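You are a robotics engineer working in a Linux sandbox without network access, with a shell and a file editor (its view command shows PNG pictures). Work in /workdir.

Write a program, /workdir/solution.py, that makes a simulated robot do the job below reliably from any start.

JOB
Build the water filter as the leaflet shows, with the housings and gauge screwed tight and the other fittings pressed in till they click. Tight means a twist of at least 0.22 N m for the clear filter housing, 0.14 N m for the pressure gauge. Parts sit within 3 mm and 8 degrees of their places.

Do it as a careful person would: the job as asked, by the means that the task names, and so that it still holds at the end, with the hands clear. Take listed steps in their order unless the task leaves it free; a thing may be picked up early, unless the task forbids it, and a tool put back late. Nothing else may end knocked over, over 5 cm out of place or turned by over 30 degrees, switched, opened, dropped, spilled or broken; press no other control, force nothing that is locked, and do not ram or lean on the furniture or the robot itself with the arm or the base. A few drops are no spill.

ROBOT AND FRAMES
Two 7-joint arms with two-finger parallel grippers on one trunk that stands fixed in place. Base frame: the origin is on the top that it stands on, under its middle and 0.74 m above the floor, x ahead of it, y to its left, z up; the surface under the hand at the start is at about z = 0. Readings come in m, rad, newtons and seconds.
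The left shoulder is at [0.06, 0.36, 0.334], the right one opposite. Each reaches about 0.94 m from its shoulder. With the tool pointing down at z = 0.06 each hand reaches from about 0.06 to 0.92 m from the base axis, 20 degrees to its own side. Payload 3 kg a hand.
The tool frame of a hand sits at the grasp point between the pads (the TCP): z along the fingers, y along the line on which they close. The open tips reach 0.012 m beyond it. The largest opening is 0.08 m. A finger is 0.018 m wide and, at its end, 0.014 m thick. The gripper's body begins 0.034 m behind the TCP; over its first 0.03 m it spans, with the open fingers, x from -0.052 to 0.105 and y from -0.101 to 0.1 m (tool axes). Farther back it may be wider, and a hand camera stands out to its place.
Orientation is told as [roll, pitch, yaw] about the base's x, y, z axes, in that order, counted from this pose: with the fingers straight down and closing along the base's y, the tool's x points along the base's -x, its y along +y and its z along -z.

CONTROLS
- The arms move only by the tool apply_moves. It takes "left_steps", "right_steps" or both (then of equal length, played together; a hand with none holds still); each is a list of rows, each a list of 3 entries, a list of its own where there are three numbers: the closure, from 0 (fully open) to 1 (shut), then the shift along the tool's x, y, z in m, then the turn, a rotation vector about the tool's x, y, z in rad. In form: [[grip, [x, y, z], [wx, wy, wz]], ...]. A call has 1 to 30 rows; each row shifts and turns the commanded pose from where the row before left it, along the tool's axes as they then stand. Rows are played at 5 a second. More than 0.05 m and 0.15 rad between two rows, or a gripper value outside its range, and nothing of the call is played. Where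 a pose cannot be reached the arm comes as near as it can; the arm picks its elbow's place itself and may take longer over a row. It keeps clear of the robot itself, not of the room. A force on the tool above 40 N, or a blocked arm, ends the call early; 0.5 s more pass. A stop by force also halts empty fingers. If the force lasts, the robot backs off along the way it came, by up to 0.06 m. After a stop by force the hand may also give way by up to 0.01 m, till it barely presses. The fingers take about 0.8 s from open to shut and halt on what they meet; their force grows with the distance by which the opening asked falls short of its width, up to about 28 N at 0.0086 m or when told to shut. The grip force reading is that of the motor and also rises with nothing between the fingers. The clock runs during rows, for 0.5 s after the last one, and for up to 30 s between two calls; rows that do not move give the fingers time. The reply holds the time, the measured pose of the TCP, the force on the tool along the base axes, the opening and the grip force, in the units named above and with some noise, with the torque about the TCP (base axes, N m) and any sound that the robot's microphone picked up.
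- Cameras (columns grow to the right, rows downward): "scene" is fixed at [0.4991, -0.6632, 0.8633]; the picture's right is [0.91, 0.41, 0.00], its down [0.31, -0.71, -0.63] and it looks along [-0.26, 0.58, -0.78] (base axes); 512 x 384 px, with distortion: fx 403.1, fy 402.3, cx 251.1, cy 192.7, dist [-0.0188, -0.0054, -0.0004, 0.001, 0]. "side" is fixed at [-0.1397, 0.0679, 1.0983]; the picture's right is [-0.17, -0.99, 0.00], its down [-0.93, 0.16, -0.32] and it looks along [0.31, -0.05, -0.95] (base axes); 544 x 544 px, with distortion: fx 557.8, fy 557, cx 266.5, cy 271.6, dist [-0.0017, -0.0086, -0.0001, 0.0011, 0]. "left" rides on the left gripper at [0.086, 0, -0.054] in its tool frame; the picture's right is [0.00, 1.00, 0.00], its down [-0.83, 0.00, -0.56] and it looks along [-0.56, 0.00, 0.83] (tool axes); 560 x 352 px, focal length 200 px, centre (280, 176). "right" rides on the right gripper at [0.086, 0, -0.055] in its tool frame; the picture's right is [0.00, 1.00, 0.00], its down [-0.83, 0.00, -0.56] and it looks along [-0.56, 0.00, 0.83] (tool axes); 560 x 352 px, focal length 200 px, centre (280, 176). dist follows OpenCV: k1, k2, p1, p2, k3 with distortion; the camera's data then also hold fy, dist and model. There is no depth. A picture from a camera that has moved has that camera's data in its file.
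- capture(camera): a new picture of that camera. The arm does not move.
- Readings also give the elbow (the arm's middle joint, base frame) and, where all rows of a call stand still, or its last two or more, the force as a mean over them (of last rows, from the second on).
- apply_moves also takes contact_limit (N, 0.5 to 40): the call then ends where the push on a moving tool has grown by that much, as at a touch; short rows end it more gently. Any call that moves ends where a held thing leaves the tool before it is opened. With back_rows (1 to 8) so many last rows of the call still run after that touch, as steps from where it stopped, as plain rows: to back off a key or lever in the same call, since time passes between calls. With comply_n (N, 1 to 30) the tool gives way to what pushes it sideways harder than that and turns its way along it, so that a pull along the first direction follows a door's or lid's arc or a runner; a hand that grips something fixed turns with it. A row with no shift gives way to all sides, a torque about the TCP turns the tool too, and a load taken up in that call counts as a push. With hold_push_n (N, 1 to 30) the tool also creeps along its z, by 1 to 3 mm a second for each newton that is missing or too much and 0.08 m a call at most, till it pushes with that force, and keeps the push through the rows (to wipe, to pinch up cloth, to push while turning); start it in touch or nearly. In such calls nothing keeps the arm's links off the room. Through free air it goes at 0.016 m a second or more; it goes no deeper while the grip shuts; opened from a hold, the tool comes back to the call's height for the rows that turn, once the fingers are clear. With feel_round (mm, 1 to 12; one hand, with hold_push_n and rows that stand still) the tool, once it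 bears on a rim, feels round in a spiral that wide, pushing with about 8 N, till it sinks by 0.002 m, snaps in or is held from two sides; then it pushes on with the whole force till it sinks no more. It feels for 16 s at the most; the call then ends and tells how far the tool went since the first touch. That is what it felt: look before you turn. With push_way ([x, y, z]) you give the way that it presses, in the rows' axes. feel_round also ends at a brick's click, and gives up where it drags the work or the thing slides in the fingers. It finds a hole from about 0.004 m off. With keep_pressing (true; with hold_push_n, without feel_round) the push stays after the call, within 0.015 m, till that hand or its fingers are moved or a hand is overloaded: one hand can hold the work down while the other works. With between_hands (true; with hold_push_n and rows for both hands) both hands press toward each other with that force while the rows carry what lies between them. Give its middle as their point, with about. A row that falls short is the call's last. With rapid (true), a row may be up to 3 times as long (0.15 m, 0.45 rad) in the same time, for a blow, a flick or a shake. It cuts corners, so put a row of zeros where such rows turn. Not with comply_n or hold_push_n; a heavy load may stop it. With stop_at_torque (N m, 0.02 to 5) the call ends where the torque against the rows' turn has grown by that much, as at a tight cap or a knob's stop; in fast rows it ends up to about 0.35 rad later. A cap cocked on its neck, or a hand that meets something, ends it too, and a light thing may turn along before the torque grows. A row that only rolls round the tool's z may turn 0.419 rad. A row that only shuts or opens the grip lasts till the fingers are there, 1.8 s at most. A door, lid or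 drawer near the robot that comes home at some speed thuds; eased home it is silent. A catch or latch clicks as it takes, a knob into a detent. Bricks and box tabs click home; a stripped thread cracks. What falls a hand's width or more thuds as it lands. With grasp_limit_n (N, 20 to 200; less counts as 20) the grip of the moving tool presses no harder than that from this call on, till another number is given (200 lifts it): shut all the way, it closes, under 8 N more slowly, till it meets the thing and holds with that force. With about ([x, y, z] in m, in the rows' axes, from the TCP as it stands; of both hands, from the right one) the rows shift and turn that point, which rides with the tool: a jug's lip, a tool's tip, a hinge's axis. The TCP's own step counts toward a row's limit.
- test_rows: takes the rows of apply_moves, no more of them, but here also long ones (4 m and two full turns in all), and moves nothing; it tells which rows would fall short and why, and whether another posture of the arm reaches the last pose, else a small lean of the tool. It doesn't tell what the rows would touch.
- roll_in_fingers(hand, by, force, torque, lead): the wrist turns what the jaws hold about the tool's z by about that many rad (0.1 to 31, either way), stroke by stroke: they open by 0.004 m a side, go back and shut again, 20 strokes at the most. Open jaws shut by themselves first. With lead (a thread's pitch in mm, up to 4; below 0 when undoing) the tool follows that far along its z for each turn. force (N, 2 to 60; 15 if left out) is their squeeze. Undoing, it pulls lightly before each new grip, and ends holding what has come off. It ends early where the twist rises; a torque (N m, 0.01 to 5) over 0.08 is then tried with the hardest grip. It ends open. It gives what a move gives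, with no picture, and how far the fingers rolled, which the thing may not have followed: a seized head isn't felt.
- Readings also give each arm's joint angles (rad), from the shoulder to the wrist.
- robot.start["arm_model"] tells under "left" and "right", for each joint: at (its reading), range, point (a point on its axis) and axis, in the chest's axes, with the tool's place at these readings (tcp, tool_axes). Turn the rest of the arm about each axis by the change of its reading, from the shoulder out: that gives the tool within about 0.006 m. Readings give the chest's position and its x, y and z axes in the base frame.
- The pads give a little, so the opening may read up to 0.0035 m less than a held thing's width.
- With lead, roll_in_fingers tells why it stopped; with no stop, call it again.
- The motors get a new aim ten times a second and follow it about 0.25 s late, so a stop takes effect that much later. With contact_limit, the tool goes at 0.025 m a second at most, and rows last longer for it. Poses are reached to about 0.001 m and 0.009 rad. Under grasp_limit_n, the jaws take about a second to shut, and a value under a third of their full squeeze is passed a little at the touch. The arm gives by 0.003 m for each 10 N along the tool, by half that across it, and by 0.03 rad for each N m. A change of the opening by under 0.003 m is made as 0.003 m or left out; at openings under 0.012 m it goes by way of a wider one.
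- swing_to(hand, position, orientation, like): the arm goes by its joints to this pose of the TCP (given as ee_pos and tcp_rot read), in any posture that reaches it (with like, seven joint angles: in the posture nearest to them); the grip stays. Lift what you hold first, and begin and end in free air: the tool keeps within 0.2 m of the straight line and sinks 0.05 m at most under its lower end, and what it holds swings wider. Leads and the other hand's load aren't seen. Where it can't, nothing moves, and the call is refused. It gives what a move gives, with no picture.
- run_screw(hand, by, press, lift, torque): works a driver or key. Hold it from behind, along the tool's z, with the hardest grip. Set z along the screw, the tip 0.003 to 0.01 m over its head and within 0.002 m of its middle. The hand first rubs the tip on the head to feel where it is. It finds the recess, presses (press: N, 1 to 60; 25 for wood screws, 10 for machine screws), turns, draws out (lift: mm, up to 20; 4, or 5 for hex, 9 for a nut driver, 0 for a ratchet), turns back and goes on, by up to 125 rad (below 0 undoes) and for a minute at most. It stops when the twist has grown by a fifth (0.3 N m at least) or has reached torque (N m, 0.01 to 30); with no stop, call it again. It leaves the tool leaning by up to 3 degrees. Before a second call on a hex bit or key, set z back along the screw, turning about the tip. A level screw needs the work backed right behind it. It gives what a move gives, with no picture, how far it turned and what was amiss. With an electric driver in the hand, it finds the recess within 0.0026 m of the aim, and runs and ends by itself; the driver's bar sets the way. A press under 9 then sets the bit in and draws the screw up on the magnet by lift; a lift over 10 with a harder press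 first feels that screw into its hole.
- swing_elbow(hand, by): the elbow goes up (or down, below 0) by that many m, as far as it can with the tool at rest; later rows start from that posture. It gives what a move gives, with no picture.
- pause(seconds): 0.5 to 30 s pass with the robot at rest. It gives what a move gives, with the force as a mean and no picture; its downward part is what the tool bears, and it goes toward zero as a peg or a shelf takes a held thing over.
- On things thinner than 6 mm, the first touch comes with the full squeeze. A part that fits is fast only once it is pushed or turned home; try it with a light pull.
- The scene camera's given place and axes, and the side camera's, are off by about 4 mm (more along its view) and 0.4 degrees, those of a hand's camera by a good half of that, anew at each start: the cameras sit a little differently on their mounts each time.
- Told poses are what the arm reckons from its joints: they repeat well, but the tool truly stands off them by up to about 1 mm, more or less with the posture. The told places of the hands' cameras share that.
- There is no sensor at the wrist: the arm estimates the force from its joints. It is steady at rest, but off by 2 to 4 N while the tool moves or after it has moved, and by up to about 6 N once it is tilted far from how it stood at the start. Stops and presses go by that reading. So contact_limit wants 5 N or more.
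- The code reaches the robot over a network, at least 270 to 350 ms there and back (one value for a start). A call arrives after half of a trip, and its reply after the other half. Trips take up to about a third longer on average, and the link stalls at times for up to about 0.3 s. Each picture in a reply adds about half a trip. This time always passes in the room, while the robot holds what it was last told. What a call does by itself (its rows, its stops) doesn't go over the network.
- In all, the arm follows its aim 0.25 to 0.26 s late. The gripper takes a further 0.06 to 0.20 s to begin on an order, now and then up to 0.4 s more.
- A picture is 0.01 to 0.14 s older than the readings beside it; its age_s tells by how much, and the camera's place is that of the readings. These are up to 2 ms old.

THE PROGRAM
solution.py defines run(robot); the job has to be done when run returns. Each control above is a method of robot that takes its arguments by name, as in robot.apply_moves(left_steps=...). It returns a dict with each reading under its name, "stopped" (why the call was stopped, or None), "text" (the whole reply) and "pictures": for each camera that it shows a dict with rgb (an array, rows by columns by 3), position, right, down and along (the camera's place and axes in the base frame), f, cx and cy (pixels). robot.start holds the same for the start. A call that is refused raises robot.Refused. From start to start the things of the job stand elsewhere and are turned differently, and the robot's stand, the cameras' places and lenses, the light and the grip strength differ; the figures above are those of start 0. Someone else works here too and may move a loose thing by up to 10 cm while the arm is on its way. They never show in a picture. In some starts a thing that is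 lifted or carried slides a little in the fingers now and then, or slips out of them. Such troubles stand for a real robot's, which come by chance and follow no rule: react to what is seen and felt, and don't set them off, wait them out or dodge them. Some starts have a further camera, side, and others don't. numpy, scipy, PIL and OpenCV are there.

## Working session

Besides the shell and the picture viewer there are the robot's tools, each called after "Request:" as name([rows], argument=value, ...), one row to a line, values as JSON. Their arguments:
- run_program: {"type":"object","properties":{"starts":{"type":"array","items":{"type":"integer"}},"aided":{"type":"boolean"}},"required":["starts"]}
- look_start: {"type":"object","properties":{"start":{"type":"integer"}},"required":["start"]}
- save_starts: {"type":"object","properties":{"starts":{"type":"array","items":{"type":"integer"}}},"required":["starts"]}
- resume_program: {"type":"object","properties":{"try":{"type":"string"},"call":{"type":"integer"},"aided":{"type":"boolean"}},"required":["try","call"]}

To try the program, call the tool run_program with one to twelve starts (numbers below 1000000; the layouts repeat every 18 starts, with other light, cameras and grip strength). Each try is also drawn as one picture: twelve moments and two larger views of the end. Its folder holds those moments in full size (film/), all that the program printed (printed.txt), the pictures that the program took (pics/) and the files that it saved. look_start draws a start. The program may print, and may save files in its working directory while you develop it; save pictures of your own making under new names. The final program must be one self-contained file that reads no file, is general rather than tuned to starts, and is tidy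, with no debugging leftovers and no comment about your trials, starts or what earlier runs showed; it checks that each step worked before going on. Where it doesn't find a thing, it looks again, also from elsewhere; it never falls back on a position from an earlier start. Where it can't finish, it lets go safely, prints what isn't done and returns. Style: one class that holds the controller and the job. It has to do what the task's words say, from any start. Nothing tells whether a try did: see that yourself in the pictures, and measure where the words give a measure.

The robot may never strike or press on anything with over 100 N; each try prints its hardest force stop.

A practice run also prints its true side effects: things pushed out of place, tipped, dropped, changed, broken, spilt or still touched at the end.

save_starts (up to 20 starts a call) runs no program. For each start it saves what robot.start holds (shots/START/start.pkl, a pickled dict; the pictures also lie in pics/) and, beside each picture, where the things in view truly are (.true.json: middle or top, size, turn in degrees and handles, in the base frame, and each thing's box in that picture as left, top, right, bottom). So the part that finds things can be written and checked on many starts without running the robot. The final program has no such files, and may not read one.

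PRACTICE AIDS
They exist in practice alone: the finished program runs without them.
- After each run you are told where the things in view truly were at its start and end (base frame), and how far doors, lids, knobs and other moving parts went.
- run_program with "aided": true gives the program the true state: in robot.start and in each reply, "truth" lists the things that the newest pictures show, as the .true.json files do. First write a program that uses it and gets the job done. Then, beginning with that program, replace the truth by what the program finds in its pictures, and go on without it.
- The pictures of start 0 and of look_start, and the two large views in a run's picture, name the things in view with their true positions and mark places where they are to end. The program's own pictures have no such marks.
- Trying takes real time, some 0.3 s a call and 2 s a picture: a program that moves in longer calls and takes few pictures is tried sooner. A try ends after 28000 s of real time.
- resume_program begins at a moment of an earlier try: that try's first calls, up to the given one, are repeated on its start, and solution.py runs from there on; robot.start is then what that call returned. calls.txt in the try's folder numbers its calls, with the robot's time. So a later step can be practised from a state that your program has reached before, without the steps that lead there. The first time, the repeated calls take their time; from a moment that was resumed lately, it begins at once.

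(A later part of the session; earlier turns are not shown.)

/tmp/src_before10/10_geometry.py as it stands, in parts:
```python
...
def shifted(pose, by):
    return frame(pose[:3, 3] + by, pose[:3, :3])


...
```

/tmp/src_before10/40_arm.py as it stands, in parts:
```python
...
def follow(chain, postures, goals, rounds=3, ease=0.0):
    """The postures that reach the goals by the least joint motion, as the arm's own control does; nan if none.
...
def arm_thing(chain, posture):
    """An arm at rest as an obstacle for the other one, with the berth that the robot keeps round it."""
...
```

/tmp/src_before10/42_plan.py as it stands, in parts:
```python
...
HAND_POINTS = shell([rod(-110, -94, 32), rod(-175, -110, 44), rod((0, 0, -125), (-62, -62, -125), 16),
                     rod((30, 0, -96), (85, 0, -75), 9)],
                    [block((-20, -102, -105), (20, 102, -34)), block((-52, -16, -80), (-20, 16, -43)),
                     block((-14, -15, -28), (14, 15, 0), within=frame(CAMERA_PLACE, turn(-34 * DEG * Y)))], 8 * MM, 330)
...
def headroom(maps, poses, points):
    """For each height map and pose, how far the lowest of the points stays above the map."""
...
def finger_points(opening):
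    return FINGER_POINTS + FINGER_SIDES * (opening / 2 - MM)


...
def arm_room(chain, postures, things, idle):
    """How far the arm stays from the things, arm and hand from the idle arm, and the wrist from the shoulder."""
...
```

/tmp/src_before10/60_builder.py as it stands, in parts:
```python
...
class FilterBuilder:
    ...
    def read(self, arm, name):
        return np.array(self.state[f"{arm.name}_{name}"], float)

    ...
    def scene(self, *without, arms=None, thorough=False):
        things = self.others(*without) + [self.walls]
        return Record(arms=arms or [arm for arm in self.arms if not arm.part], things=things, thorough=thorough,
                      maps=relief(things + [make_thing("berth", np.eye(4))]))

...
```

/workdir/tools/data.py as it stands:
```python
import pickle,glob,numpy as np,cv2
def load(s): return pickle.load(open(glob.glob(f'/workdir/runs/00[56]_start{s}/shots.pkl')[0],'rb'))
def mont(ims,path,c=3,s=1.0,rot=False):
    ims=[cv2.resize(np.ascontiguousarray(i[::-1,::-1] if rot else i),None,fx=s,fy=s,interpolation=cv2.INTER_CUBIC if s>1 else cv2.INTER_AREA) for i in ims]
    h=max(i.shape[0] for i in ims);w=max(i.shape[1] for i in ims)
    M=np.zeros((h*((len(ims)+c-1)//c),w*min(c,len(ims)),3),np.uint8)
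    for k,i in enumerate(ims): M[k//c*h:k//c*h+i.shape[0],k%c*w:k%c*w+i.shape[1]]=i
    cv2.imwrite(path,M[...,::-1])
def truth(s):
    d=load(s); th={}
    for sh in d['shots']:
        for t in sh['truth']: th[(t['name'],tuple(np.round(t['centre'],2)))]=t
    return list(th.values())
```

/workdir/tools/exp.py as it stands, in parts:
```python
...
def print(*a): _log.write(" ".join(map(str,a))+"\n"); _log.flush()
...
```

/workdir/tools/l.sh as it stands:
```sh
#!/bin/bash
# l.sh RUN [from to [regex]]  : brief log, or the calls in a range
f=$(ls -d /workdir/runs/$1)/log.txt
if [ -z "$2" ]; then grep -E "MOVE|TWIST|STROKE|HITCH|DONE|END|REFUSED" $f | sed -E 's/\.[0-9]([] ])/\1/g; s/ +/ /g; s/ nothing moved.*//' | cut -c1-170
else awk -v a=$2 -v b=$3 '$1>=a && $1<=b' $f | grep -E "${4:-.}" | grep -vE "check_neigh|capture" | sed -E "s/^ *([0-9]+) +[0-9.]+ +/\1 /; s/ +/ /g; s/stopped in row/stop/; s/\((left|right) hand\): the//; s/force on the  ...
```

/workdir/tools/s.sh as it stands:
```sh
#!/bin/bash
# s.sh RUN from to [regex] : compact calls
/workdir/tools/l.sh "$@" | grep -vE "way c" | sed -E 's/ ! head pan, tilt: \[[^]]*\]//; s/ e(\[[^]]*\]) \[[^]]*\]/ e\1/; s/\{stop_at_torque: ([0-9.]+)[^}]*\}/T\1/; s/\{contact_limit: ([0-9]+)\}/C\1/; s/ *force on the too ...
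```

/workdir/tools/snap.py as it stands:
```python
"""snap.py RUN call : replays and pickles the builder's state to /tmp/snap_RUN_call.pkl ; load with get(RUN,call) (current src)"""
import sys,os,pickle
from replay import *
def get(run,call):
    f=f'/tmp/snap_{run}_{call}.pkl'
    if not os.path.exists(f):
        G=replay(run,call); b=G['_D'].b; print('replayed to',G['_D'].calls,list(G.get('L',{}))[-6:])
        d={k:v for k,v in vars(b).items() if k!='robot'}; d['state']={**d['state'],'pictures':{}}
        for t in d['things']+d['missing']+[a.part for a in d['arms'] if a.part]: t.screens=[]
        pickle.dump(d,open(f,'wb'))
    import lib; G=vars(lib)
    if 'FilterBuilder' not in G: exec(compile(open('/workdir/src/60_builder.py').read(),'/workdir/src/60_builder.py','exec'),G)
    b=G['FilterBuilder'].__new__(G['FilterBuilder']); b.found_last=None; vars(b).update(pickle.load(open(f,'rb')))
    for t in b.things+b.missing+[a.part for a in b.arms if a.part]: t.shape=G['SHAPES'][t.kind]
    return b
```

View /tmp/p.png

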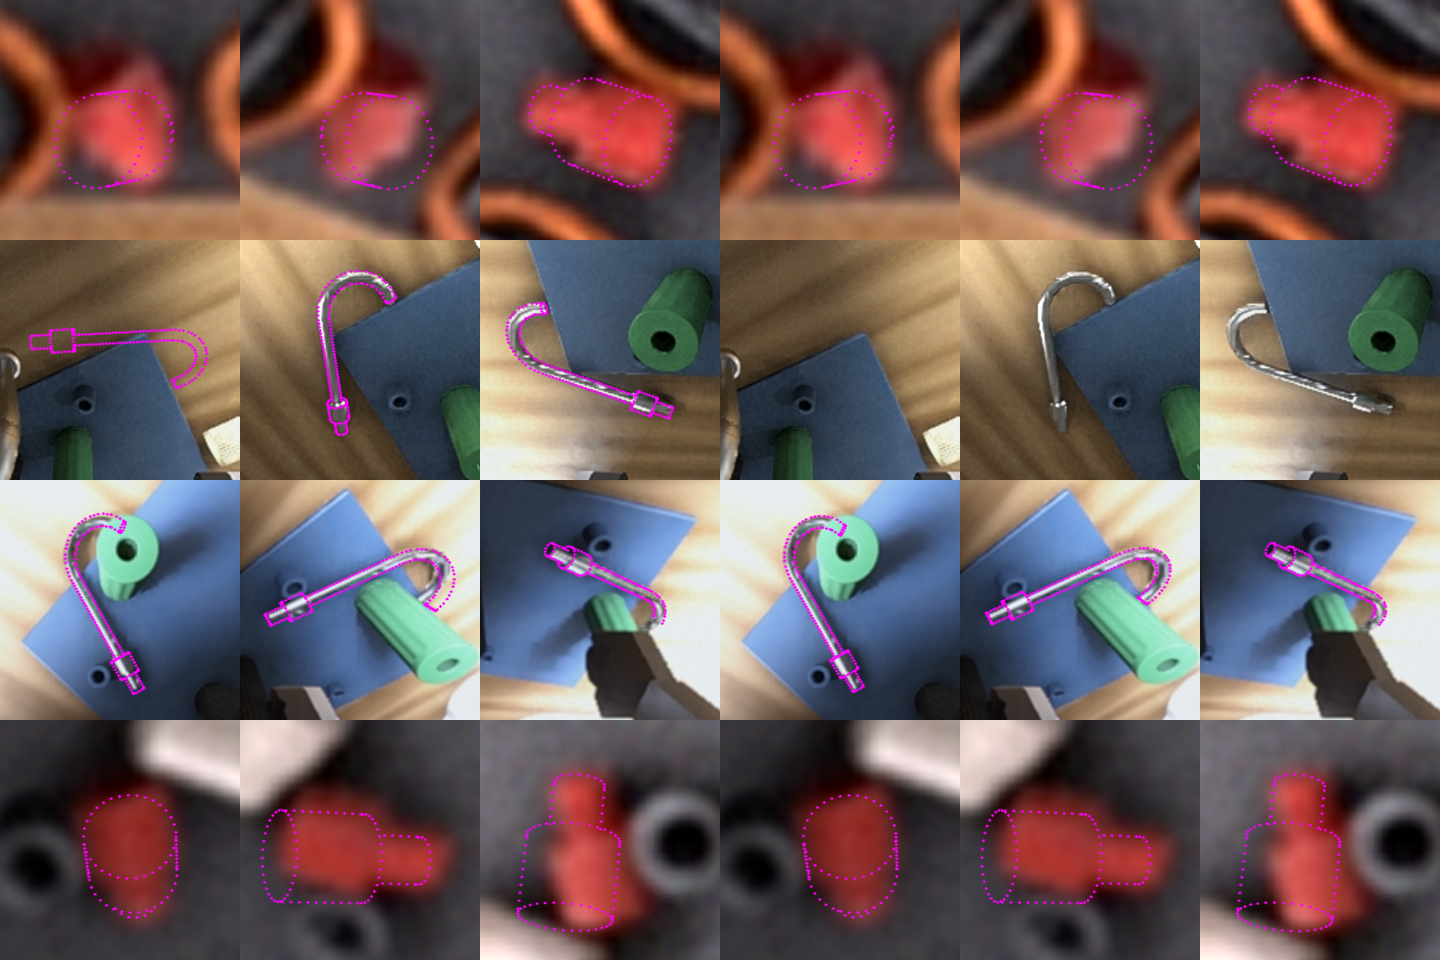

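```bash
cd /workdir/tools && export OMP_NUM_THREADS=1; ./s.sh 024_start158 127 139 | head -30; sed -n 1,215p ../src/42_plan.py
```

```text
127 . r 2 [302.7 30.8 165.8] e[1.3 -0.7 -0.5] op 33.3 
128 . r swing [445.8 -459.0 461.3] op 33.3 dq0.01
129 . l 1 [446.3 458.1 462.2] op 47.3 
130 . l swing [222.6 -215.5 141.5] op 47.3 dq0.03
131 approach knob s1.30 f0.80 d[1.2 0.1 0.0] [228.4 -214.9 15.1] err[1.4 0.1 0.1] tilt 27.9/23
132 . l 2 [225.1 -215.4 56.9] op 47.3 
133 approach knob s1.06 f0.61 d[-0.2 -0.1 -0.0] [228.2 -215.0 15.0] err[1.2 0.0 0.0] tilt 27.4/23
134 . l 13 C8 [224.4 -214.9 21.7] op 47.3 
135 . l 1 [224.4 -214.9 21.8] op 29.1 
136 . l 3 [224.1 -214.4 45.6] op 29.1 
137 . l 2 [224.7 -214.4 105.4] op 29.1 
138 . l 7 [232.6 -194.2 142.4] e[-0.4 -0.7 1.0] op 0.0 ! heard: thud
138 HITCH knob slipped out of the fingers 
139 . l 1 [232.6 -194.2 142.4] op 12.0 
139 HITCH RuntimeError there is no free way for the arm 
139 HITCH RuntimeError there is no free way for the arm 
139 HITCH RuntimeError there is no free way for the arm 
139 HITCH RuntimeError there is no free way for the arm 
139 HITCH RuntimeError there is no free way for the arm 
139 HITCH RuntimeError there is no free way for the arm 
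139 HITCH RuntimeError there is no free way for the arm 
139 HITCH RuntimeError there is no free way for the arm 
139 HITCH RuntimeError there is no free way for the arm 
139 HITCH RuntimeError there is no free way for the arm 
139 HITCH RuntimeError there is no free way for the arm 
139 HITCH RuntimeError there is no free way for the arm 
139 HITCH RuntimeError there is no free way for the arm 
139 HITCH RuntimeError there is no free way for the arm 
139 HITCH RuntimeError there is no free way for the arm 
139 HITCH RuntimeError there is no free way for the arm 


# ------------------------------------------------------ room for the hand

CELL, MAP_LOW, MAP_SIZE = 1.5 * MM, np.array([-0.15, -0.85]), np.array([720, 1160])
# Margins of the fingers and of the hand's body, in cells, and what it costs to have less.
MARGINS = (((1, np.inf), (2, 1.5), (4, 0.5)), ((2, np.inf), (4, 4.0), (7, 2.0), (10, 0.8)))


def shell(rods, blocks, step, count):
    shape = make_shape(rods, blocks, step)
    return np.float32(np.vstack([shape.points[clearance(shape, shape.points) > -MM], skin(shape, count).points]))


HAND_POINTS = shell([rod(-110, -94, 32), rod(-175, -110, 44), rod((0, 0, -125), (-62, -62, -125), 16),
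                     rod((30, 0, -96), (85, 0, -75), 9)],
                    [block((-20, -102, -105), (20, 102, -34)), block((-52, -16, -80), (-20, 16, -43)),
                     block((-14, -15, -28), (14, 15, 0), within=frame(CAMERA_PLACE, turn(-34 * DEG * Y)))], 8 * MM, 330)
FINGER_POINTS = shell([], finger_blocks(0.002), 4 * MM, 120)
FINGER_SIDES = np.float32(np.sign(FINGER_POINTS) * Y)


def cells_of(points):
    return np.int32((points[..., :2] - np.float32(MAP_LOW)) / np.float32(CELL) + 0.5).clip(0, MAP_SIZE - 1)


@functools.lru_cache(120)
def top_view(kind, pose_bytes):
    """The window of the map that a thing covers, and the heights of its top there."""
    shape, pose = SHAPES[kind], np.frombuffer(pose_bytes).reshape(4, 4)
    corners = cells_of(carry(pose, shape.middle + CORNERS * shape.half))
    window = tuple(slice(low, high + 1) for low, high in zip(corners.min(0), corners.max(0)))
    spots = np.moveaxis(np.mgrid[window], 0, -1) * CELL + MAP_LOW
    eye = np.append(spots.mean((0, 1)) + 0.1, 1000)
    rays = np.pad(spots.reshape(-1, 2), ((0, 0), (0, 1))) - eye
    depth = cast(shape, local(pose, eye), rays @ pose[:3, :3]).min(1).reshape(spots.shape[:2])
    return window, np.float32(eye[2] * (1 - np.minimum(depth, 1)))


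def relief(things, widest=10):
    """Height maps of the things, widened by 0, 1, 2 ... cells."""
    maps = [np.zeros(MAP_SIZE, np.float32)]
    for thing in things:
        window, heights = top_view(thing.kind, thing.pose.tobytes())
        maps[0][window] = np.maximum(maps[0][window], heights)
    for k in range(widest):
        maps.append(cv2.dilate(maps[-1], cv2.getStructuringElement((cv2.MORPH_CROSS, cv2.MORPH_RECT)[k % 2], (3, 3))))
    return maps


def headroom(maps, poses, points):
    """For each height map and pose, how far the lowest of the points stays above the map."""
    room = np.empty((len(maps), len(poses)))
    for first in range(0, len(poses), 200):
        some = np.float32(poses[first:first + 200])
        x, y, z = (some[:, :3, :3] @ np.float32(points.T) + some[:, :3, 3:]).transpose(1, 0, 2)
        row, column = (np.int32((value - float(low)) / CELL + 0.5).clip(0, size - 1)
                       for value, low, size in zip((x, y), MAP_LOW, MAP_SIZE))
        index = row * MAP_SIZE[1] + column
        room[:, first:first + 200] = [(z - heights.take(index)).min(1) for heights in maps]
    return room


def finger_points(opening):
    return FINGER_POINTS + FINGER_SIDES * (opening / 2 - MM)


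def crowding(maps, tools, points, margins, above):
    """What it costs that the points have little room when the tool comes straight down to each pose."""
    cells, prices = np.transpose(margins)
    room = headroom([maps[int(k)] for k in cells], tools, points)
    return np.where(room < np.reshape(above(cells), (-1, 1)), prices[:, None], 0).sum(0)


def hand_costs(maps, own, tools, grip):
    """For each tool pose at a part, what the hand's place costs and how wide the fingers may open there."""
    costs = (np.arccos(np.clip(-tools[:, 2, 2], -1, 1)) / (45 * DEG)) ** 2 + 15 * tools[:, 2, 1] ** 2
    costs += np.clip(2.2 - 5 * tools[:, 2, :3] @ unit(CAMERA_PLACE), 0, 2.5)
    costs[(tools[:, 2, 2] > 0.1) | (np.abs(tools[:, 2, 1]) > 0.6)] = np.inf
    openings, live = np.zeros(len(tools)), np.isfinite(costs)
    costs[live] += crowding(maps, tools[live], HAND_POINTS, MARGINS[1], lambda cells: 0.7 * CELL * cells)
    live = np.isfinite(costs)
    costs[live] += crowding(own, tools[live], HAND_POINTS, [(2, np.inf)], lambda cells: 0.003)
    costs[live] += crowding(maps, tools[live], finger_points(grip.width), MARGINS[0][:1], lambda cells: 0.0004)
    live = np.isfinite(costs)
    widths, tries = grip.width + 2 * MM * np.array(grip.gaps), []
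    for rank, points in enumerate(map(finger_points, widths)):
        tries.append(0.6 * rank + crowding(maps, tools[live], points, MARGINS[0], lambda cells: 0.0004)
                     + crowding(own, tools[live], points, MARGINS[0][:1], lambda cells: 0.0004))
    costs[live] += np.min(tries, 0)
    openings[live] = widths[np.argmin(tries, 0)]
    return costs, openings


def arm_room(chain, postures, things, idle):
    """How far the arm stays from the things, arm and hand from the idle arm, and the wrist from the shoulder."""
    frames = joint_frames(chain, postures)
    balls = arm_balls(frames)
    room = room_round(things + [idle], balls.reshape(-1, 3), 0.13).reshape(balls.shape[:2])
    room = np.minimum(room, balls[..., 2]) - ARM_RADII
    hand = frames[:, 7, :3] @ np.array([(0, -0.09, -0.07, 1), (0, 0.09, -0.07, 1), (0.1, 0, -0.07, 1)]).T
    hand_room = room_round([idle], hand.transpose(0, 2, 1).reshape(-1, 3), 0.06).reshape(-1, 3) - 0.01
    wrist, axle = balls[:, -1] - chain.shoulder, frames[:, 1, :3, 2]
    wrist_room = np.linalg.norm(wrist - axle * np.sum(wrist * axle, 1, keepdims=True).clip(-0.08, 0.08), axis=1) - 0.14
    return np.min([room.min(1), hand_room.min(1), 4 * wrist_room], 0)


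def arm_costs(chain, postures, things, idle):
    costs = posture_costs(chain, postures)
    live = np.isfinite(costs)
    room = arm_room(chain, postures[live], things, idle)
    costs[live] += np.where(room > 0, 1.5 * np.exp(-np.abs(room) / 0.015), np.inf)
    return costs


def reach_costs(chain, tools, rise, things, idle, thorough=False):
    """What it costs the arm to come down by `rise` to each tool pose, and its posture there."""
    tries = []
    for style in POSTURE_STYLES if thorough else POSTURE_STYLES[:2]:
        postures = rung = postures_for(chain, tools, *style)
        costs = arm_costs(chain, postures, things, idle)
        for height in (rise / 2, rise):
            rung = follow(chain, rung, frame(height * Z) @ tools)
            costs = np.maximum(costs, arm_costs(chain, rung, things, idle))
        tries.append((costs, postures))
    costs, postures = map(np.array, zip(*tries))
    best = costs.argmin(0), np.arange(len(tools))
    return costs[best], postures[best]


# ------------------------------------------------------------------ grips

def hold(width, tips, cost=0.0, beyond=None, aside=0, spins=(0,), leans=(0, 90), gaps=(9, 4), back=0):
    """A way to hold a part, in mm and degrees: the fingertips come down to the height `tips` of the upright
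    part and pass its axis by at most `beyond`. The hand leans about the line of closing, either way, and
    draws `back` from the part before it rises."""
    leans = {side * lean for lean in range(leans[0], leans[1] + 1, (*leans, 15)[2]) for side in (-1, 1)}
    return Record(width=width, tips=tips, cost=cost, beyond=beyond, aside=aside, spins=spins, leans=leans, gaps=gaps,
                  back=back)


def barrel_holds(width, *heights):
    return ([hold(width, tips, 0.3 + 0.1 * rank ** 2, gaps=(12, 5)) for rank, tips in enumerate(heights)]
            + [hold(width, tips, 1.5, 4, leans=(45, 135), gaps=(12, 8, 5)) for tips in (5, 38, 70)])


HOLDS = {
    "ring": [hold(3.6, tips, cost, aside=side * 26.5, leans=leans, gaps=(5, 3.2)) for side in (-1, 1)
             for tips, cost, leans in ((-2.5, 0, (0, 45)), (0.6, 4.5, (0, 45)), (0.6, 5, (50, 55, 5)))],
    **{colour: barrel_holds(40.2, 55, 45, 66, 76) for colour in COLLARS},
    "housing": [hold(30.8, 98), hold(30.8, 98, 1.5, 3, leans=(60, 90), gaps=(10, 7, 4))] + barrel_holds(54.6, 73, 50),
    "elbow": [hold(37.1, tips, cost, beyond, side * -9.45, (side * 90,), leans) for side in (-1, 1)
              for tips, cost, beyond, leans in ((18, 0, None, (0, 60)), (26, 1, None, (10, 30, 5)),
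                                                (21, 0.3, 7, (36, 90, 6)), (21, 2, 4, (45, 135)))]
    + [hold(18.2, 18, 0.5, spins=(0, 180), leans=(0, 60))],
    "gauge": [hold(39.5, 16), hold(39.5, 21, 0.5), hold(39.5, 18, 1.5, 5, leans=(45, 180))],
    "stopper": [hold(15.2, 12.5), hold(15.2, 15.5, 1.0), hold(15.2, 12.5, 0.4, 5, leans=(30, 135))],
    "knob": [hold(29, 2.5), hold(29, 8, 0.8), hold(29, 12, 2.0), hold(29, 2.5, 0.8, 8, leans=(30, 180))],
    "spout": [hold(9.3, 100, 0.5, spins=(-40, 40, 140, 220), leans=(30, 60), gaps=(26, 18)),
              hold(9.3, 70, spins=(-30, 0, 30, 150, 180, 210), leans=(45, 90), gaps=(18, 9)),
              hold(9.3, 121, 6, spins=(0, 180), leans=(0, 45)),
              *[hold(9.3, tips, cost, beyond, spins=(-90, 90), leans=(60, 105), back=28)
                for tips in (70, 90) for cost, beyond in ((1.5, None), (4, 5), (6, 3))]],
}
SHUT = Record(width=0, gaps=(0,))


@functools.lru_cache(None)
def grips_of(kind):
    """All the poses of the tool in a part's frame at which it may be held."""
    grips = []
    for way in HOLDS[kind]:
        for spin, lean in itertools.product(way.spins, np.radians(sorted(way.leans))):
            sine, cosine = abs(math.sin(lean)), math.cos(lean)
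            depth, span = 9 * sine + max(12 * cosine, -9 * cosine), 12 * sine + 9 * abs(cosine)
            shy = max(0, span - (way.beyond or span))
            if kind == "ring" and lean:
                bite = 2.5 - way.tips
                shy = 12 * sine - 9 * cosine + (min(18 * cosine, bite * cosine / sine) - bite * sine / cosine) / 2
            place = np.array([shy * np.sign(lean), way.aside, way.tips + depth]) * MM
            pose = frame(axes=turn(spin * DEG * Z)) @ frame(place, turn(lean * Y) @ DOWN)
            eye = carry(pose, CAMERA_PLACE)
            blind = length(eye[:2]) < 0.045 and kind != "ring" or kind == "spout" and eye[0] > 3 * abs(eye[1])
            grips.append(Record(pose=pose, width=way.width * MM, gaps=way.gaps, back=way.back * MM,
                                cost=way.cost + blind * (8 if kind == "spout" else 0.8)))
    return grips


def rolled_grips(tilt):
    """Grips on a tilted ring, rolled round its wall so that the fingers close level at its high or its low side."""
    return [Record(**{**vars(grip), "cost": grip.cost + 2, "pose": turned(grip.pose, roll, pinched_wall(grip.pose))})
            for grip in grips_of("ring") for roll in (turn(tilt * X), turn(-tilt * X)) if tilt > 10 * DEG]


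def rough_grips(part):
    """Grips right across a small part that does not stand, where it is narrow and two of its sides face each other."""
    if part.kind == "ring":
        return rolled_grips(math.acos(min(abs(part.pose[2, 2]), 1)))
    grips, points = [], carry(part.pose, np.vstack([part.shape.points, probes(part.kind).hull]))
    for spin in spins(36) if part.shape.reach < 0.04 and part.pose[2, 2] < 0.9 else ():
        along = points @ spin[:, 1]
        ends = np.array([points[np.abs(along - end) < MM].mean(0) for end in (along.min(), along.max())])
        narrowest = min(np.ptp(points @ spin @ level(angle * DEG)) for angle in range(60, 121, 5))
        if np.ptp(along) < 1.06 * narrowest and angle_between(ends[1] - ends[0], spin[:, 1]) < 20 * DEG:
            tips = max(points[:, 2].min() + 0.0025, ends[:, 2].min() - 0.008)
            for lean in np.radians(range(-45, 46, 15)):
                place = np.append(ends.mean(0)[:2], tips + 0.009 * abs(math.sin(lean)) + 0.012 * math.cos(lean))
                grips.append(Record(pose=inverse(part.pose) @ frame(place, spin @ turn(lean * Y) @ DOWN),
                                    width=np.ptp(along), gaps=(8, 4), back=0.0, cost=2.5))
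    return grips[:7] if part.kind in ROUND and part.pose[2, 2] < -0.98 else grips


def alike_poses(kind, pose, flips=True):
    """The poses at which a part is much the same to the fingers, among them those that let them close level."""
    if kind not in ROUND:
```

```bash
cd /workdir/tools && export OMP_NUM_THREADS=1; cat > /tmp/a.py <<'E'
from snap import *
from lib import *
import lib
b=get('024_start158',139)
arm=b.arms[0]; q=b.read(arm,'joint angles'); idle=arm_thing(arm.other.chain,b.read(arm.other,'joint angles')); sc=b.scene()
print(q,len(arm.failures),[t.kind for t in b.missing])
pts=np.vstack([HAND_POINTS,finger_points(0.08)])
p=q
for h in np.arange(8)*.03:
    T=shifted(arm.aim,h*Z); p=follow(arm.chain,p,T,4)[0]
    print(h,arm_room(arm.chain,p,sc.things,idle),headroom([sc.maps[k] for k in (0,3,6,10)],T[None],pts).T)
E
python < /tmp/a.py 2>&1 | tail -12
```

```text
Not done: knob, spout (there is no free way for the arm).
The left arm is not clear yet: there is no free way for the arm.
The left arm is not clear yet: there is no free way for the arm.
The left arm is not clear yet: there is no free way for the arm.
The left arm is not clear yet: there is no free way for the arm.
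replayed to 139 []
Traceback (most recent call last):
  File "<stdin>", line 4, in <module>
  File "/workdir/tools/snap.py", line 10, in get
    pickle.dump(d,open(f,'wb'))
    ~~~~~~~~~~~^^^^^^^^^^^^^^^^
AttributeError: Can't get local object 'DEV_SETUP.<locals>.take2'
```

```bash
cd /workdir/tools && export OMP_NUM_THREADS=1; sed -i "s/if k!='robot'}/if k not in ('robot','take','screw')}/" snap.py; rm /tmp/snap_024_start158_139.pkl; python < /tmp/a.py 2>&1 | tail -9
```

```text
[ 1.4  0.4 -0.1  2.1 -0.1  0.7  1.6] 33 ['knob']
0.0 [-0.] [[0.1 0.1 0.1 0.1]]
0.03 [-0.] [[0.1 0.1 0.1 0.1]]
0.06 [-0.] [[0.2 0.2 0.2 0.2]]
0.09 [-0.] [[0.2 0.2 0.2 0.2]]
0.12 [-0.] [[0.2 0.2 0.2 0.2]]
0.15 [-0.] [[0.3 0.3 0.3 0.2]]
0.18 [-0.] [[0.3 0.3 0.3 0.3]]
0.21 [-0.] [[0.3 0.3 0.3 0.3]]
```

```bash
cd /workdir/tools && export OMP_NUM_THREADS=1; sed -i "s/^arm=b.arms/np.set_printoptions(precision=4); arm=b.arms/" /tmp/a.py; python < /tmp/a.py 2>&1 | tail -9; sed -n 215,380p ../src/42_plan.py
```

```text
[ 1.417  0.382 -0.133  2.079 -0.075  0.724  1.588] 33 ['knob']
0.0 [-0.0212] [[0.1191 0.119  0.119  0.098 ]]
0.03 [-0.0181] [[0.1491 0.149  0.149  0.128 ]]
0.06 [-0.0097] [[0.1791 0.179  0.179  0.158 ]]
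0.09 [-0.0086] [[0.2091 0.209  0.209  0.188 ]]
0.12 [-0.0086] [[0.2391 0.239  0.239  0.218 ]]
0.15 [-0.0086] [[0.2691 0.269  0.269  0.248 ]]
0.18 [-0.0086] [[0.2991 0.299  0.299  0.278 ]]
0.21 [-0.0086] [[0.3291 0.329  0.329  0.308 ]]
    if kind not in ROUND:
        droop = np.clip(-pose[2, 0] * pose[2, 1], -0.2, 0.2)
        return np.array([pose @ frame(axes=turn(droop * Z))] + [pose] * bool(abs(droop) > 0.03))
    slope = pose[2, :2] if length(pose[2, :2]) > 0.1 else pose[0, :2]
    poses = [pose @ frame(axes=turn((azimuth_of(slope) + k * 15 * DEG) * Z)) for k in range(24)]
    if flips and kind in TWO_ENDED:
        poses += [pose @ turned(np.eye(4), turn(math.pi * Y), SHAPES[kind].middle) for pose in poses]
    return np.array(poses)


# ------------------------------------------------------------------ plans

# The number of the grip by which a part is held now.
HELD = -1
SKEWS = np.array([(0, 0, 0), (0, 0, 7.5)])
# What it is taken to cost to get a part from a socket to its goal where one move does not do.
FURTHER_REGRIPS = 30


def failure_costs(arm, tools):
    """What it costs that poses are like those at which the arm has failed."""
    costs = np.zeros(len(tools))
    for tool in arm.failures:
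        near = np.linalg.norm(tools[:, :3, 3] - tool[:3, 3], axis=1) < 0.02
        costs += near * 12 * np.exp(-np.sum((tools - tool)[:, :3, :3] ** 2, (1, 2)) / 0.3)
    return costs


def best_stances(scene, kind, pose, grips, rise, taking=False):
    """For each arm and each of the numbered grips, the easiest stance at a part with the given pose.

    The scene holds the arms that may be used, the other things with their maps, and stances that have failed.
    """
    own, poses, stances = relief([make_thing(kind, pose)], 2), alike_poses(kind, pose, taking), []
    if taking and scene.thorough:
        poses = np.concatenate([poses @ turned(np.eye(4), turn(skew * DEG), SHAPES[kind].middle) for skew in SKEWS])
    for number, grip in grips.items():
        tools = poses @ grip.pose
        drawn_back = tools @ frame(-grip.back * (not taking) * Z)
        costs, openings = hand_costs(scene.maps, scene.maps if number == HELD else own, drawn_back, grip)
        if grip.back:
            costs = np.maximum(costs, hand_costs(scene.maps, scene.maps, tools, grip)[0])
        stances += [Record(grip=grip, number=number, part=poses[k], tool=tools[k], opening=openings[k], cost=costs[k])
                    for k in np.flatnonzero(np.isfinite(costs))]
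    best = {}
    for arm in scene.arms * bool(stances):
        tools = np.array([stance.tool for stance in stances])
        costs, postures = reach_costs(arm.chain, tools, rise, scene.things, arm.idle_twin, scene.thorough)
        for stance, cost, posture in zip(stances, costs + failure_costs(arm, tools), postures):
            key = arm.name, stance.number
            if stance.cost + cost < (best[key].cost if key in best else np.inf):
                best[key] = Record(**{**vars(stance), "cost": stance.cost + cost}, arm=arm, posture=posture, rise=rise)
    return best


def hardship(scene, part):
    """What it costs at least to have a hand at a part."""
    grips = dict(enumerate(grips_of(part.kind) + rough_grips(part)))
    stances = best_stances(scene, part.kind, part.pose, grips, 0.05).values()
    return min([30] + [stance.cost + stance.grip.cost for stance in stances])


def best_move(takes, puts):
    """The easiest pair of stances that share an arm and a grip; its cost is infinite if there is none."""
    moves = [Record(take=takes[key], put=put, cost=takes[key].cost + put.cost + put.grip.cost)
             for key, put in puts.items() if key in takes]
    return min(moves, key=lambda move: move.cost, default=Record(cost=np.inf))


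def at_rest(kind, pose, things):
    """A seen pose, set upright or level, and down on what bears it, where it nearly is so."""
    axis, levels = pose[:3, 2], (0, 8, 15, DECK) if kind == "ring" else (0, 8, DECK)
    way = Z * np.sign(axis[2]) if abs(axis[2]) > 0.7 or kind in ("stopper", "gauge") else unit(axis * (1, 1, 0))
    if kind != "spout" and angle_between(axis, way) < (9 if SHAPES[kind].reach < 0.04 else 3 + 3 * abs(way[2])) * DEG:
        pose = turned(pose, turn_onto(axis, way), carry(pose, SHAPES[kind].middle))
    levels = [foot[2] / MM for foot in socket_feet(kind, things) if length(foot - pose[:3, 3]) < 0.012] or levels
    drop = min((foot_of(kind, pose) - height * MM for height in levels), key=abs)
    return shifted(pose, -drop * Z * (-0.004 < drop < (0.004 if kind == "ring" else 0.0025)))


def open_spots(maps, kind, old_place, count=4):
    """Flat places with room round them, within easy reach, where a part may be set down."""
    heights, reach = maps[0][::4, ::4], SHAPES[kind].reach
    spots = np.moveaxis(np.indices(heights.shape), 0, -1) * 4 * CELL + MAP_LOW
    flat = cv2.morphologyEx(heights, cv2.MORPH_GRADIENT, np.ones((3, 3))) < 0.001
    to_step, to_thing, to_tall = (4 * CELL * cv2.distanceTransform(np.uint8(mask), cv2.DIST_L2, 5) for mask in
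                                  (flat & (heights < 0.01), maps[2][::4, ::4] < 0.02, maps[2][::4, ::4] < 0.06))
    from_arm = np.hypot(spots[..., 0] - 0.06, np.abs(spots[..., 1]) - 0.36)
    merit = to_tall.clip(0, 0.16) + to_thing.clip(0, 0.08) - 2 * (np.abs(from_arm - 0.39) - 0.06).clip(0)
    merit -= (np.abs(spots[..., 1]) - 0.3).clip(0) + (0.1 - np.linalg.norm(spots - old_place[:2], axis=2)).clip(0)
    merit[(to_step < 0.6 * reach + 0.01) | (np.abs(spots[..., 1]) > 0.52) | (spots[..., 0] < 0.2)] = -np.inf
    for _ in range(count):
        best = np.unravel_index(merit.argmax(), merit.shape)
        if np.isfinite(merit[best]):
            yield np.append(spots[best], heights[best])
        merit[np.linalg.norm(spots - spots[best], axis=2) < 0.12] = -np.inf


def spins(count):
    return [turn(2 * math.pi * k / count * Z) for k in range(count)]


def stations(scene, part, anyhow):
    """Poses at which a part can be left for a new grip, each with the depth by which it sinks in there.

    A small part that stands on its head is tipped so far that it comes to lie. If a part has to be left `anyhow`,
    there are also other poses from which it may fall over.
    """
    kind, axes, count = part.kind, part.pose[:3, :3], 12 if scene.thorough else 6
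    loose = [thing for thing in scene.things if thing.kind in HOLDS]
    for foot in socket_feet(kind, scene.things):
        if room_round(loose, foot[None] + 0.015 * Z)[0] > 0.025:
            yield from ((frame(foot, spin), STEMS[kind][0] * MM) for spin in spins(1 if kind in ROUND else count))
    if axes[2, 2] < 0.55 and (axes[2, 2] > -0.55 or kind not in TWO_ENDED):
        tipped = 0.27 * Z * (axes[2, 2] < -0.9 and part.shape.reach < 0.04)
        axes = turn_onto(axes[:, 2], unit(level(azimuth_of(axes[:, 2])) - tipped)) @ axes
    standing = [np.eye(3)] * (kind not in STEMS)
    lying = [spin @ axes for spin in spins(4) if abs(axes[2, 2]) < 0.9 or anyhow]
    spots = list(open_spots(scene.maps, kind, middle_of(part)))
    for axes, spot in [*itertools.product(standing, spots), *itertools.product(lying, spots[:2])]:
        place = (spot - axes @ part.shape.middle) * (1, 1, 0) + (spot[2] - foot_of(kind, frame(axes=axes))) * Z
        yield frame(place, axes), 0.0


def plan_move(scene, part, goal, depth, detour, takes=None):
    """The next move of a part toward its goal: straight there or, where that is easier by `detour`, to a station.

    A part that is not round may also wait loosely in its goal, turned another way. With no goal, it is put aside.
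    """
    def stances(pose, sink, keys, final=False):
        found = best_stances(scene, part.kind, pose, {number: grips[number] for _, number in keys}, sink + 0.04)
        for stance in found.values():
            stance.depth, stance.final = sink, final
            stance.cost += 5 * (sink > 0) * (carry(stance.tool, CAMERA_PLACE)[2] < pose[2, 3] + 0.015)
        return found

    def by_way_of(pose, sink, keys, ends, beyond=np.inf):
        found = stances(pose, sink, keys)
        if found and goal is not None:
            numbered = {number: grips[number] for _, number in ends}
            rest = best_move(best_stances(scene, part.kind, pose, numbered, 0.05, True), ends).cost
            for stance in found.values():
                stance.cost += min(rest, beyond) + detour
        return found

    grips = dict(enumerate(grips_of(part.kind) + rough_grips(part)))
    takes = takes or best_stances(scene, part.kind, part.pose, grips, 0.05, True)
    grips.update({stance.number: stance.grip for stance in takes.values()})
    keys = [(None, number) for number in grips if takes]
    puts = {} if goal is None else stances(goal, depth, keys, True)
    least = sum(min((stance.cost for stance in side.values()), default=0) for side in (takes, puts)) + detour
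    if part.kind not in ROUND and puts and best_move(takes, puts).cost > least + 2:
        for found in [by_way_of(goal @ frame(0.002 * Z, spin), depth - 0.002, keys, puts) for spin in spins(8)[1:]]:
            puts.update({key: put for key, put in found.items() if key not in puts or put.cost < puts[key].cost})
    best = best_move(takes, puts)
    drops = [0] + [0.005] * scene.thorough + [0.02] * (goal is None and HELD in grips)
    for drop, (pose, sink) in itertools.product(drops, stations(scene, part, goal is None)):
        if not takes or best.cost < least + 4 or drop and best.cost < np.inf:
            break
        beyond = FURTHER_REGRIPS if puts and (sink or pose[2, 2] < -0.1) else np.inf
        found = by_way_of(shifted(pose, drop * Z), sink, takes, puts, beyond)
        best = min(best, best_move(takes, found), key=lambda move: move.cost)
    best.part = part
    return best
```

```bash
cd /workdir/tools && export OMP_NUM_THREADS=1; ./s.sh 024_start149 188 254 | grep -v "track\|prior" | head -90
```

```text
188 search spout s0.91 f0.48 [361.0 -316.1 18.2] err[0.0 -1.1 2.2] tilt 93.1/92 yaw 116.4/116.0
188 MOVE spout right [368.1 -342.4 24.9] tilt33 op27 c2.7 -> right [414.6 -24.5 119.2] tilt60 op27 c4.8 final w9 z84 gc4.0 cpu33 real516
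189 . r 2 [566.9 -320.1 282.0] op 79.5 ! hardest press of base, trunk or arm so far: 51 N
190 . r 1 [567.0 -320.2 281.8] op 27.4 ! hardest press of base, trunk or arm so far: 51 N
191 . r swing [367.7 -342.2 115.4] op 27.4 dq0.02 ! hardest press of base, trunk or arm so far: 51 N
192 approach spout s1.20 f0.67 d[-0.1 -0.6 -0.0] [360.9 -316.7 16.8] err[-0.1 -1.7 0.8] tilt 93.2/92 yaw 116.3/116.0
193 . r 2 [368.2 -343.3 55.4] op 27.4 ! hardest press of base, trunk or arm so far: 51 N
194 approach spout s1.27 f0.69 d[-0.4 -0.3 -0.0] [360.5 -317.1 16.7] err[-0.5 -2.1 0.7] tilt 94.2/92 yaw 116.2/116.0
195 . r 12 C8 [367.7 -343.0 25.3] op 27.4 ! hardest press of base, trunk or arm so far: 51 N
196 . r 1 [367.7 -342.9 25.3] op 8.7 ! hardest press of base, trunk or arm so far: 51 N
197 . r 3 [367.4 -342.9 48.7] op 8.7 ! hardest press of base, trunk or arm so far: 51 N
198 . r 2 [367.5 -343.5 139.2] op 8.7 ! hardest press of base, trunk or arm so far: 51 N
199 REFUSED swing_to it found no way there; nothing moved {hand: right, position: [0.4145563994042617, -0.024482342722780742, 0.23921459591025965], or
200 . r 30 [444.5 -110.1 212.4] op 8.7 ! hardest press of base, trunk or arm so far: 51 N
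201 . r 13 [414.4 -24.7 240.2] e[-0.2 -0.2 1.0] op 8.7 ! hardest press of base, trunk or arm so far: 51 N
202 held spout s1.16 f0.64 [432.8 6.8 231.9] err[-5.2 14.8 -2.1] tilt 1.1/2 yaw 15.3/15.0
202 HITCH spout needs another stance 
202 MOVE spout held -> right [418.5 -39.8 122.1] tilt61 op27 c5.6 final w9 z87 gc4.0 cpu34 real554
203 . r swing [418.3 -39.9 242.4] op 8.7 dq0.39 ! hardest press of base, trunk or arm so far: 51 N
204 held spout s1.25 f0.66 [438.5 -15.4 236.1] err[-3.5 7.6 -0.9] tilt 1.2/3 yaw 14.9/14.0
204 HITCH spout needs another stance 
204 MOVE spout held -> right [415.5 -31.8 121.5] tilt60 op27 c5.6 final w9 z86 gc4.0 cpu34 real559
205 . r swing [415.7 -31.5 241.1] op 8.7 dq0.41 ! hardest press of base, trunk or arm so far: 51 N
206 held spout s1.21 f0.64 [436.4 -7.2 234.2] err[-3.6 8.8 -1.8] tilt 0.4/2 yaw 14.0/13.0
207 . r 2 [415.9 -32.0 153.1] op 8.7 ! hardest press of base, trunk or arm so far: 51 N
208 held spout s1.14 f0.61 [436.2 -7.4 146.5] err[-2.8 8.6 -1.5] tilt 0.3/1 yaw 14.2/13.0
209 . r 11 C8 [415.9 -31.9 139.6] e[-0.2 0.4 18.0] op 8.7 ! hardest press of base, trunk or arm so far: 51 N stop 7
210 . r 7 C8 [415.9 -31.8 139.5] e[-0.2 0.5 18.0] op 8.7 ! hardest press of base, trunk or arm so far: 51 N stop 3
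212 . r 9 C8 [415.5 -31.8 139.6] e[0.2 -0.3 18.1] op 8.7 ! hardest press of base, trunk or arm so far: 51 N stop 6
213 . r 10 C8 [415.7 -33.3 139.6] e[-0.5 0.2 18.1] op 8.7 ! hardest press of base, trunk or arm so far: 51 N stop 6
214 . r 10 C8 [417.0 -31.2 139.5] e[0.0 -0.2 17.9] op 8.7 ! hardest press of base, trunk or arm so far: 51 N stop 6
215 . r 9 C8 [414.5 -32.1 139.5] e[0.1 0.4 18.0] op 8.7 ! hardest press of base, trunk or arm so far: 51 N stop 5
216 . r 9 C8 [417.3 -33.1 139.3] e[-0.4 0.1 17.8] op 8.7 ! hardest press of base, trunk or arm so far: 51 N stop 5
217 . r 9 C8 [415.9 -30.4 139.2] e[0.4 -0.1 17.7] op 8.7 ! hardest press of base, trunk or arm so far: 51 N stop 6
218 . r 9 C8 [415.4 -33.8 139.3] e[0.3 0.3 17.8] F [5.1, 1.2, 2.5] op 8.7 ! hardest press of base, trunk or arm so far: 51 N stop 6
219 . r 9 C8 [418.0 -31.7 139.3] e[-0.2 -0.2 17.8] F [5.5, 0.9, 1.5] op 8.7 ! hardest press of base, trunk or arm so far: 51 N stop 6
220 . r 9 C8 [413.7 -31.5 139.3] e[-0.2 -0.2 17.8] op 8.7 ! hardest press of base, trunk or arm so far: 51 N stop 5
221 . r 9 C8 [417.2 -33.9 139.4] e[0.1 0.6 17.9] op 8.7 ! hardest press of base, trunk or arm so far: 51 N stop 5
222 . r 9 C8 [416.7 -30.2 139.2] e[-0.1 -0.5 17.6] op 8.7 ! hardest press of base, trunk or arm so far: 51 N stop 5
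223 . r 9 C8 [413.6 -33.8 139.0] e[-0.1 -0.2 17.5] op 8.7 ! hardest press of base, trunk or arm so far: 51 N stop 6
224 . r 9 C8 [418.7 -32.5 139.0] e[-0.1 0.4 17.5] op 8.7 ! hardest press of base, trunk or arm so far: 51 N stop 5
225 . r 9 C8 [414.7 -29.8 139.2] e[0.3 0.1 17.7] op 8.7 ! hardest press of base, trunk or arm so far: 51 N stop 6
226 . r 9 C8 [415.5 -35.6 121.4] op 8.7 ! hardest press of base, trunk or arm so far: 51 N
227 . r 14 C27 [416.5 -35.8 115.5] e[0.8 -0.6 7.0] F [0.0, -3.5, 23.8] op 9.0 ! hardest press of base, trunk or arm so far: 51 N
228 . r 1 [415.4 -35.9 115.7] op 9.0 ! hardest press of base, trunk or arm so far: 51 N
229 . r 7 C9 [416.0 -35.7 122.3] op 9.0 ! hardest press of base, trunk or arm so far: 51 N
230 . r 5 [415.6 -35.6 148.9] op 9.0 ! hardest press of base, trunk or arm so far: 51 N
230 HITCH spout did not go in 
230 MOVE spout held -> right [416.1 -32.2 121.5] tilt60 op27 c17.6 final w9 z86 gc4.0 cpu39 real631
231 . r 2 [415.1 -36.0 239.2] op 9.0 ! hardest press of base, trunk or arm so far: 51 N
232 . r swing [415.8 -31.8 241.3] op 9.0 dq0.43 ! hardest press of base, trunk or arm so far: 51 N
233 held spout s1.03 f0.56 [436.2 -4.4 237.0] err[-3.8 12.6 -4.0] tilt 1.5/4 yaw 14.1/12.0
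234 . r 3 [415.8 -35.3 150.0] op 9.0 ! hardest press of base, trunk or arm so far: 51 N
235 held spout s1.07 f0.61 [435.4 -4.2 149.4] err[-4.6 15.8 -1.6] tilt 0.4/2 yaw 12.6/12.0
235 HITCH spout needs another stance 
235 MOVE spout held -> right [417.5 -38.8 115.8] tilt61 op27 c17.6 final w9 z80 gc4.0 cpu43 real647
236 . r 2 [415.6 -35.0 210.0] op 9.0 ! hardest press of base, trunk or arm so far: 51 N
237 . r swing [417.4 -38.2 236.2] op 9.0 dq0.41 ! hardest press of base, trunk or arm so far: 51 N
238 held spout s1.02 f0.54 [437.7 -12.3 232.7] err[-4.3 10.7 -3.3] tilt 0.9/2 yaw 13.7/13.0
239 . r 2 [415.9 -33.7 150.2] op 9.0 ! hardest press of base, trunk or arm so far: 51 N
240 held spout s1.11 f0.64 [436.7 -13.9 149.9] err[-3.3 4.1 -0.1] tilt 0.9/3 yaw 18.7/13.0
240 HITCH spout needs another stance 
240 MOVE spout held -> right [414.0 -25.9 115.5] tilt60 op27 c16.5 final w9 z80 gc4.0 cpu47 real664
241 . r 2 [415.5 -34.3 210.6] op 9.0 ! hardest press of base, trunk or arm so far: 51 N
242 . r swing [413.7 -26.2 235.0] op 9.0 dq0.02 ! hardest press of base, trunk or arm so far: 51 N
243 held spout s1.02 f0.58 [435.7 -1.3 230.8] err[-3.3 11.7 -4.2] tilt 0.8/4 yaw 11.9/9.0
243 HITCH spout needs another stance 
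243 MOVE spout held -> right [452.4 -353.7 93.8] tilt60 op27 c4.6 w9 z83 gc4.0 cpu47 real673
244 . r swing [452.3 -353.6 214.2] op 9.0 dq0.62 ! hardest press of base, trunk or arm so far: 51 N
245 held spout s1.11 f0.66 [477.9 -342.0 214.1] err[-2.1 4.0 0.1] tilt 1.5/3 yaw 2.9/-3.0
245 HITCH spout needs another stance 
245 MOVE spout held -> right [453.0 -344.1 90.6] tilt59 op27 c4.6 w9 z80 gc4.0 cpu47 real677
246 . r swing [452.9 -343.6 210.4] op 9.0 dq0.09 ! hardest press of base, trunk or arm so far: 51 N
247 held spout s1.04 f0.58 [480.3 -325.9 206.7] err[-0.7 11.1 -3.3] tilt 2.4/4 yaw -3.2/-6.0
247 HITCH spout needs another stance 
247 MOVE spout held -> right [452.8 -353.2 92.9] tilt61 op27 c4.7 w9 z82 gc4.0 cpu47 real681
248 . r 1 [452.8 -344.1 240.8] F [5.6, -2.0, 1.5] op 9.0 ! hardest press of base, trunk or arm so far: 51 N
249 . r swing [452.6 -353.5 212.4] op 9.0 dq0.11 ! hardest press of base, trunk or arm so far: 51 N
250 held spout s1.14 f0.66 [478.6 -343.3 212.4] err[-1.4 1.7 -0.6] tilt 1.2/2 yaw -0.2/-2.0
250 HITCH spout needs another stance 
251 . r 30 C8 [453.3 -352.9 108.8] e[0.6 0.5 6.4] op 9.0 ! hardest press of base, trunk or arm so far: 51 N stop 30
252 . r 30 C8 [453.4 -353.1 108.8] e[0.6 0.1 88.2] op 9.0 ! hardest press of base, trunk or arm so far: 51 N stop 2
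253 . r 6 [451.5 -377.4 161.2] e[-1.2 0.3 -0.9] op 24.9 ! hardest press of base, trunk or arm so far: 51 N
253 HITCH spout is not where it was 
254 . r 2 [451.4 -377.2 221.7] op 24.9 ! hardest press of base, trunk or arm so far: 51 N
```

```bash
cd /workdir/runs && for d in 0*; do [ -f $d/log.txt ] && grep -m1 "hardest press" $d/log.txt | sed "s/^/$d /" | sed -E 's/ e\[.*hardest/ hardest/' | cut -c1-200; done; echo; grep "did not go in" 01[89]*/log.txt 02[0-3]*/log.txt | cut -c1-100; ../tools/s.sh 024_start149 1 188 | grep -m1 -B12 "hardest press"
```

```text
009_start0   69.4 l  pos [329.5 537.1 412.5] err [-120.5  137.1   12.5] [-0.215  0.048  0.146] F [1.8, 2.2, 1.0] M [-0.12, 0.29, -0.02] op 0.08 0.1 the left wrist leant on something, up to 44 N hardes
009_start25   13.7 l  pos [350.9 281.8 279. ] err [-0.8  1.6 -2.5] [-0.001 -0.001  0.003] F [1.2, -0.9, -1.9] M [0.29, -0.05, -0.03] op 0.08 0.1 the left forearm leant on something, up to 112 N hardes
024_start149  168  318.7   . r 13 {'contact_limit': 27} [355.7 -34.1 57.2] hardest press of base, trunk or arm so far: 51 N stopped in row 10 (right hand): the arm was blocked (hand on something outsi

018_start12/log.txt: 646 1237.7 HITCH RuntimeError the knob did not go in 
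018_start12/log.txt: 681 1311.9 HITCH RuntimeError the spout did not go in 
018_start2/log.txt: 183  303.5 HITCH RuntimeError the housing did not go in 
018_start2/log.txt: 195  341.4 HITCH RuntimeError the housing did not go in 
018_start7/log.txt: 729 1499.1 HITCH RuntimeError the knob did not go in 
018_start7/log.txt: 773 1563.0 HITCH RuntimeError the spout did not go in 
018_start7/log.txt: 783 1579.5 HITCH RuntimeError the spout did not go in 
019_start11/log.txt: 502 1194.7 HITCH RuntimeError the stopper did not go in 
019_start11/log.txt: 512 1221.0 HITCH RuntimeError the stopper did not go in 
019_start14/log.txt: 511 1214.4 HITCH RuntimeError the stopper did not go in 
019_start14/log.txt: 520 1233.5 HITCH RuntimeError the stopper did not go in 
019_start14/log.txt: 530 1253.8 HITCH RuntimeError the stopper did not go in 
019_start17/log.txt: 341  786.0 HITCH RuntimeError the elbow did not go in 
160 . r 1 [305.0 144.4 20.8] op 29.1 
161 . r 3 [304.8 144.4 45.1] op 29.1 
162 . r 3 [305.0 144.1 164.8] op 29.1 
163 . r swing [355.7 -34.9 176.4] op 29.1 dq0.20
164 prior knob [354.0 -28.6 169.4] err[0.0 0.4 -0.6] tilt 0.2/1
164 held knob s0.92 f0.65 [354.2 -29.9 168.8] err[0.2 -0.9 -1.2] tilt 0.2/1
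164 track base s0.96 f0.79 d[-0.4 -1.6 0.1] [284.3 -2.2 28.1] err[-0.7 -1.2 -0.9] tilt 0.0/0 yaw 14.4/14.0
165 . r 3 [354.5 -34.7 83.7] op 29.1 
166 prior knob [352.9 -28.5 76.7] err[-0.1 1.5 -0.3] tilt 0.1/1
166 held knob s0.86 f0.63 [353.4 -29.9 75.2] err[0.4 0.1 -1.8] tilt 0.2/1
166 track base s0.94 f0.78 d[0.6 0.1 -0.1] [284.9 -2.1 27.9] err[-0.1 -1.1 -1.1] tilt 0.0/0 yaw 14.4/14.0
167 . r 9 C8 [355.8 -34.4 58.3] op 29.1 
168 . r 13 C27 [355.7 -34.1 57.2] e[0.6 0.6 11.8] op 29.1 ! the right wrist leant on something, up to 52 N heard: snap hardest press of base, trunk or
```

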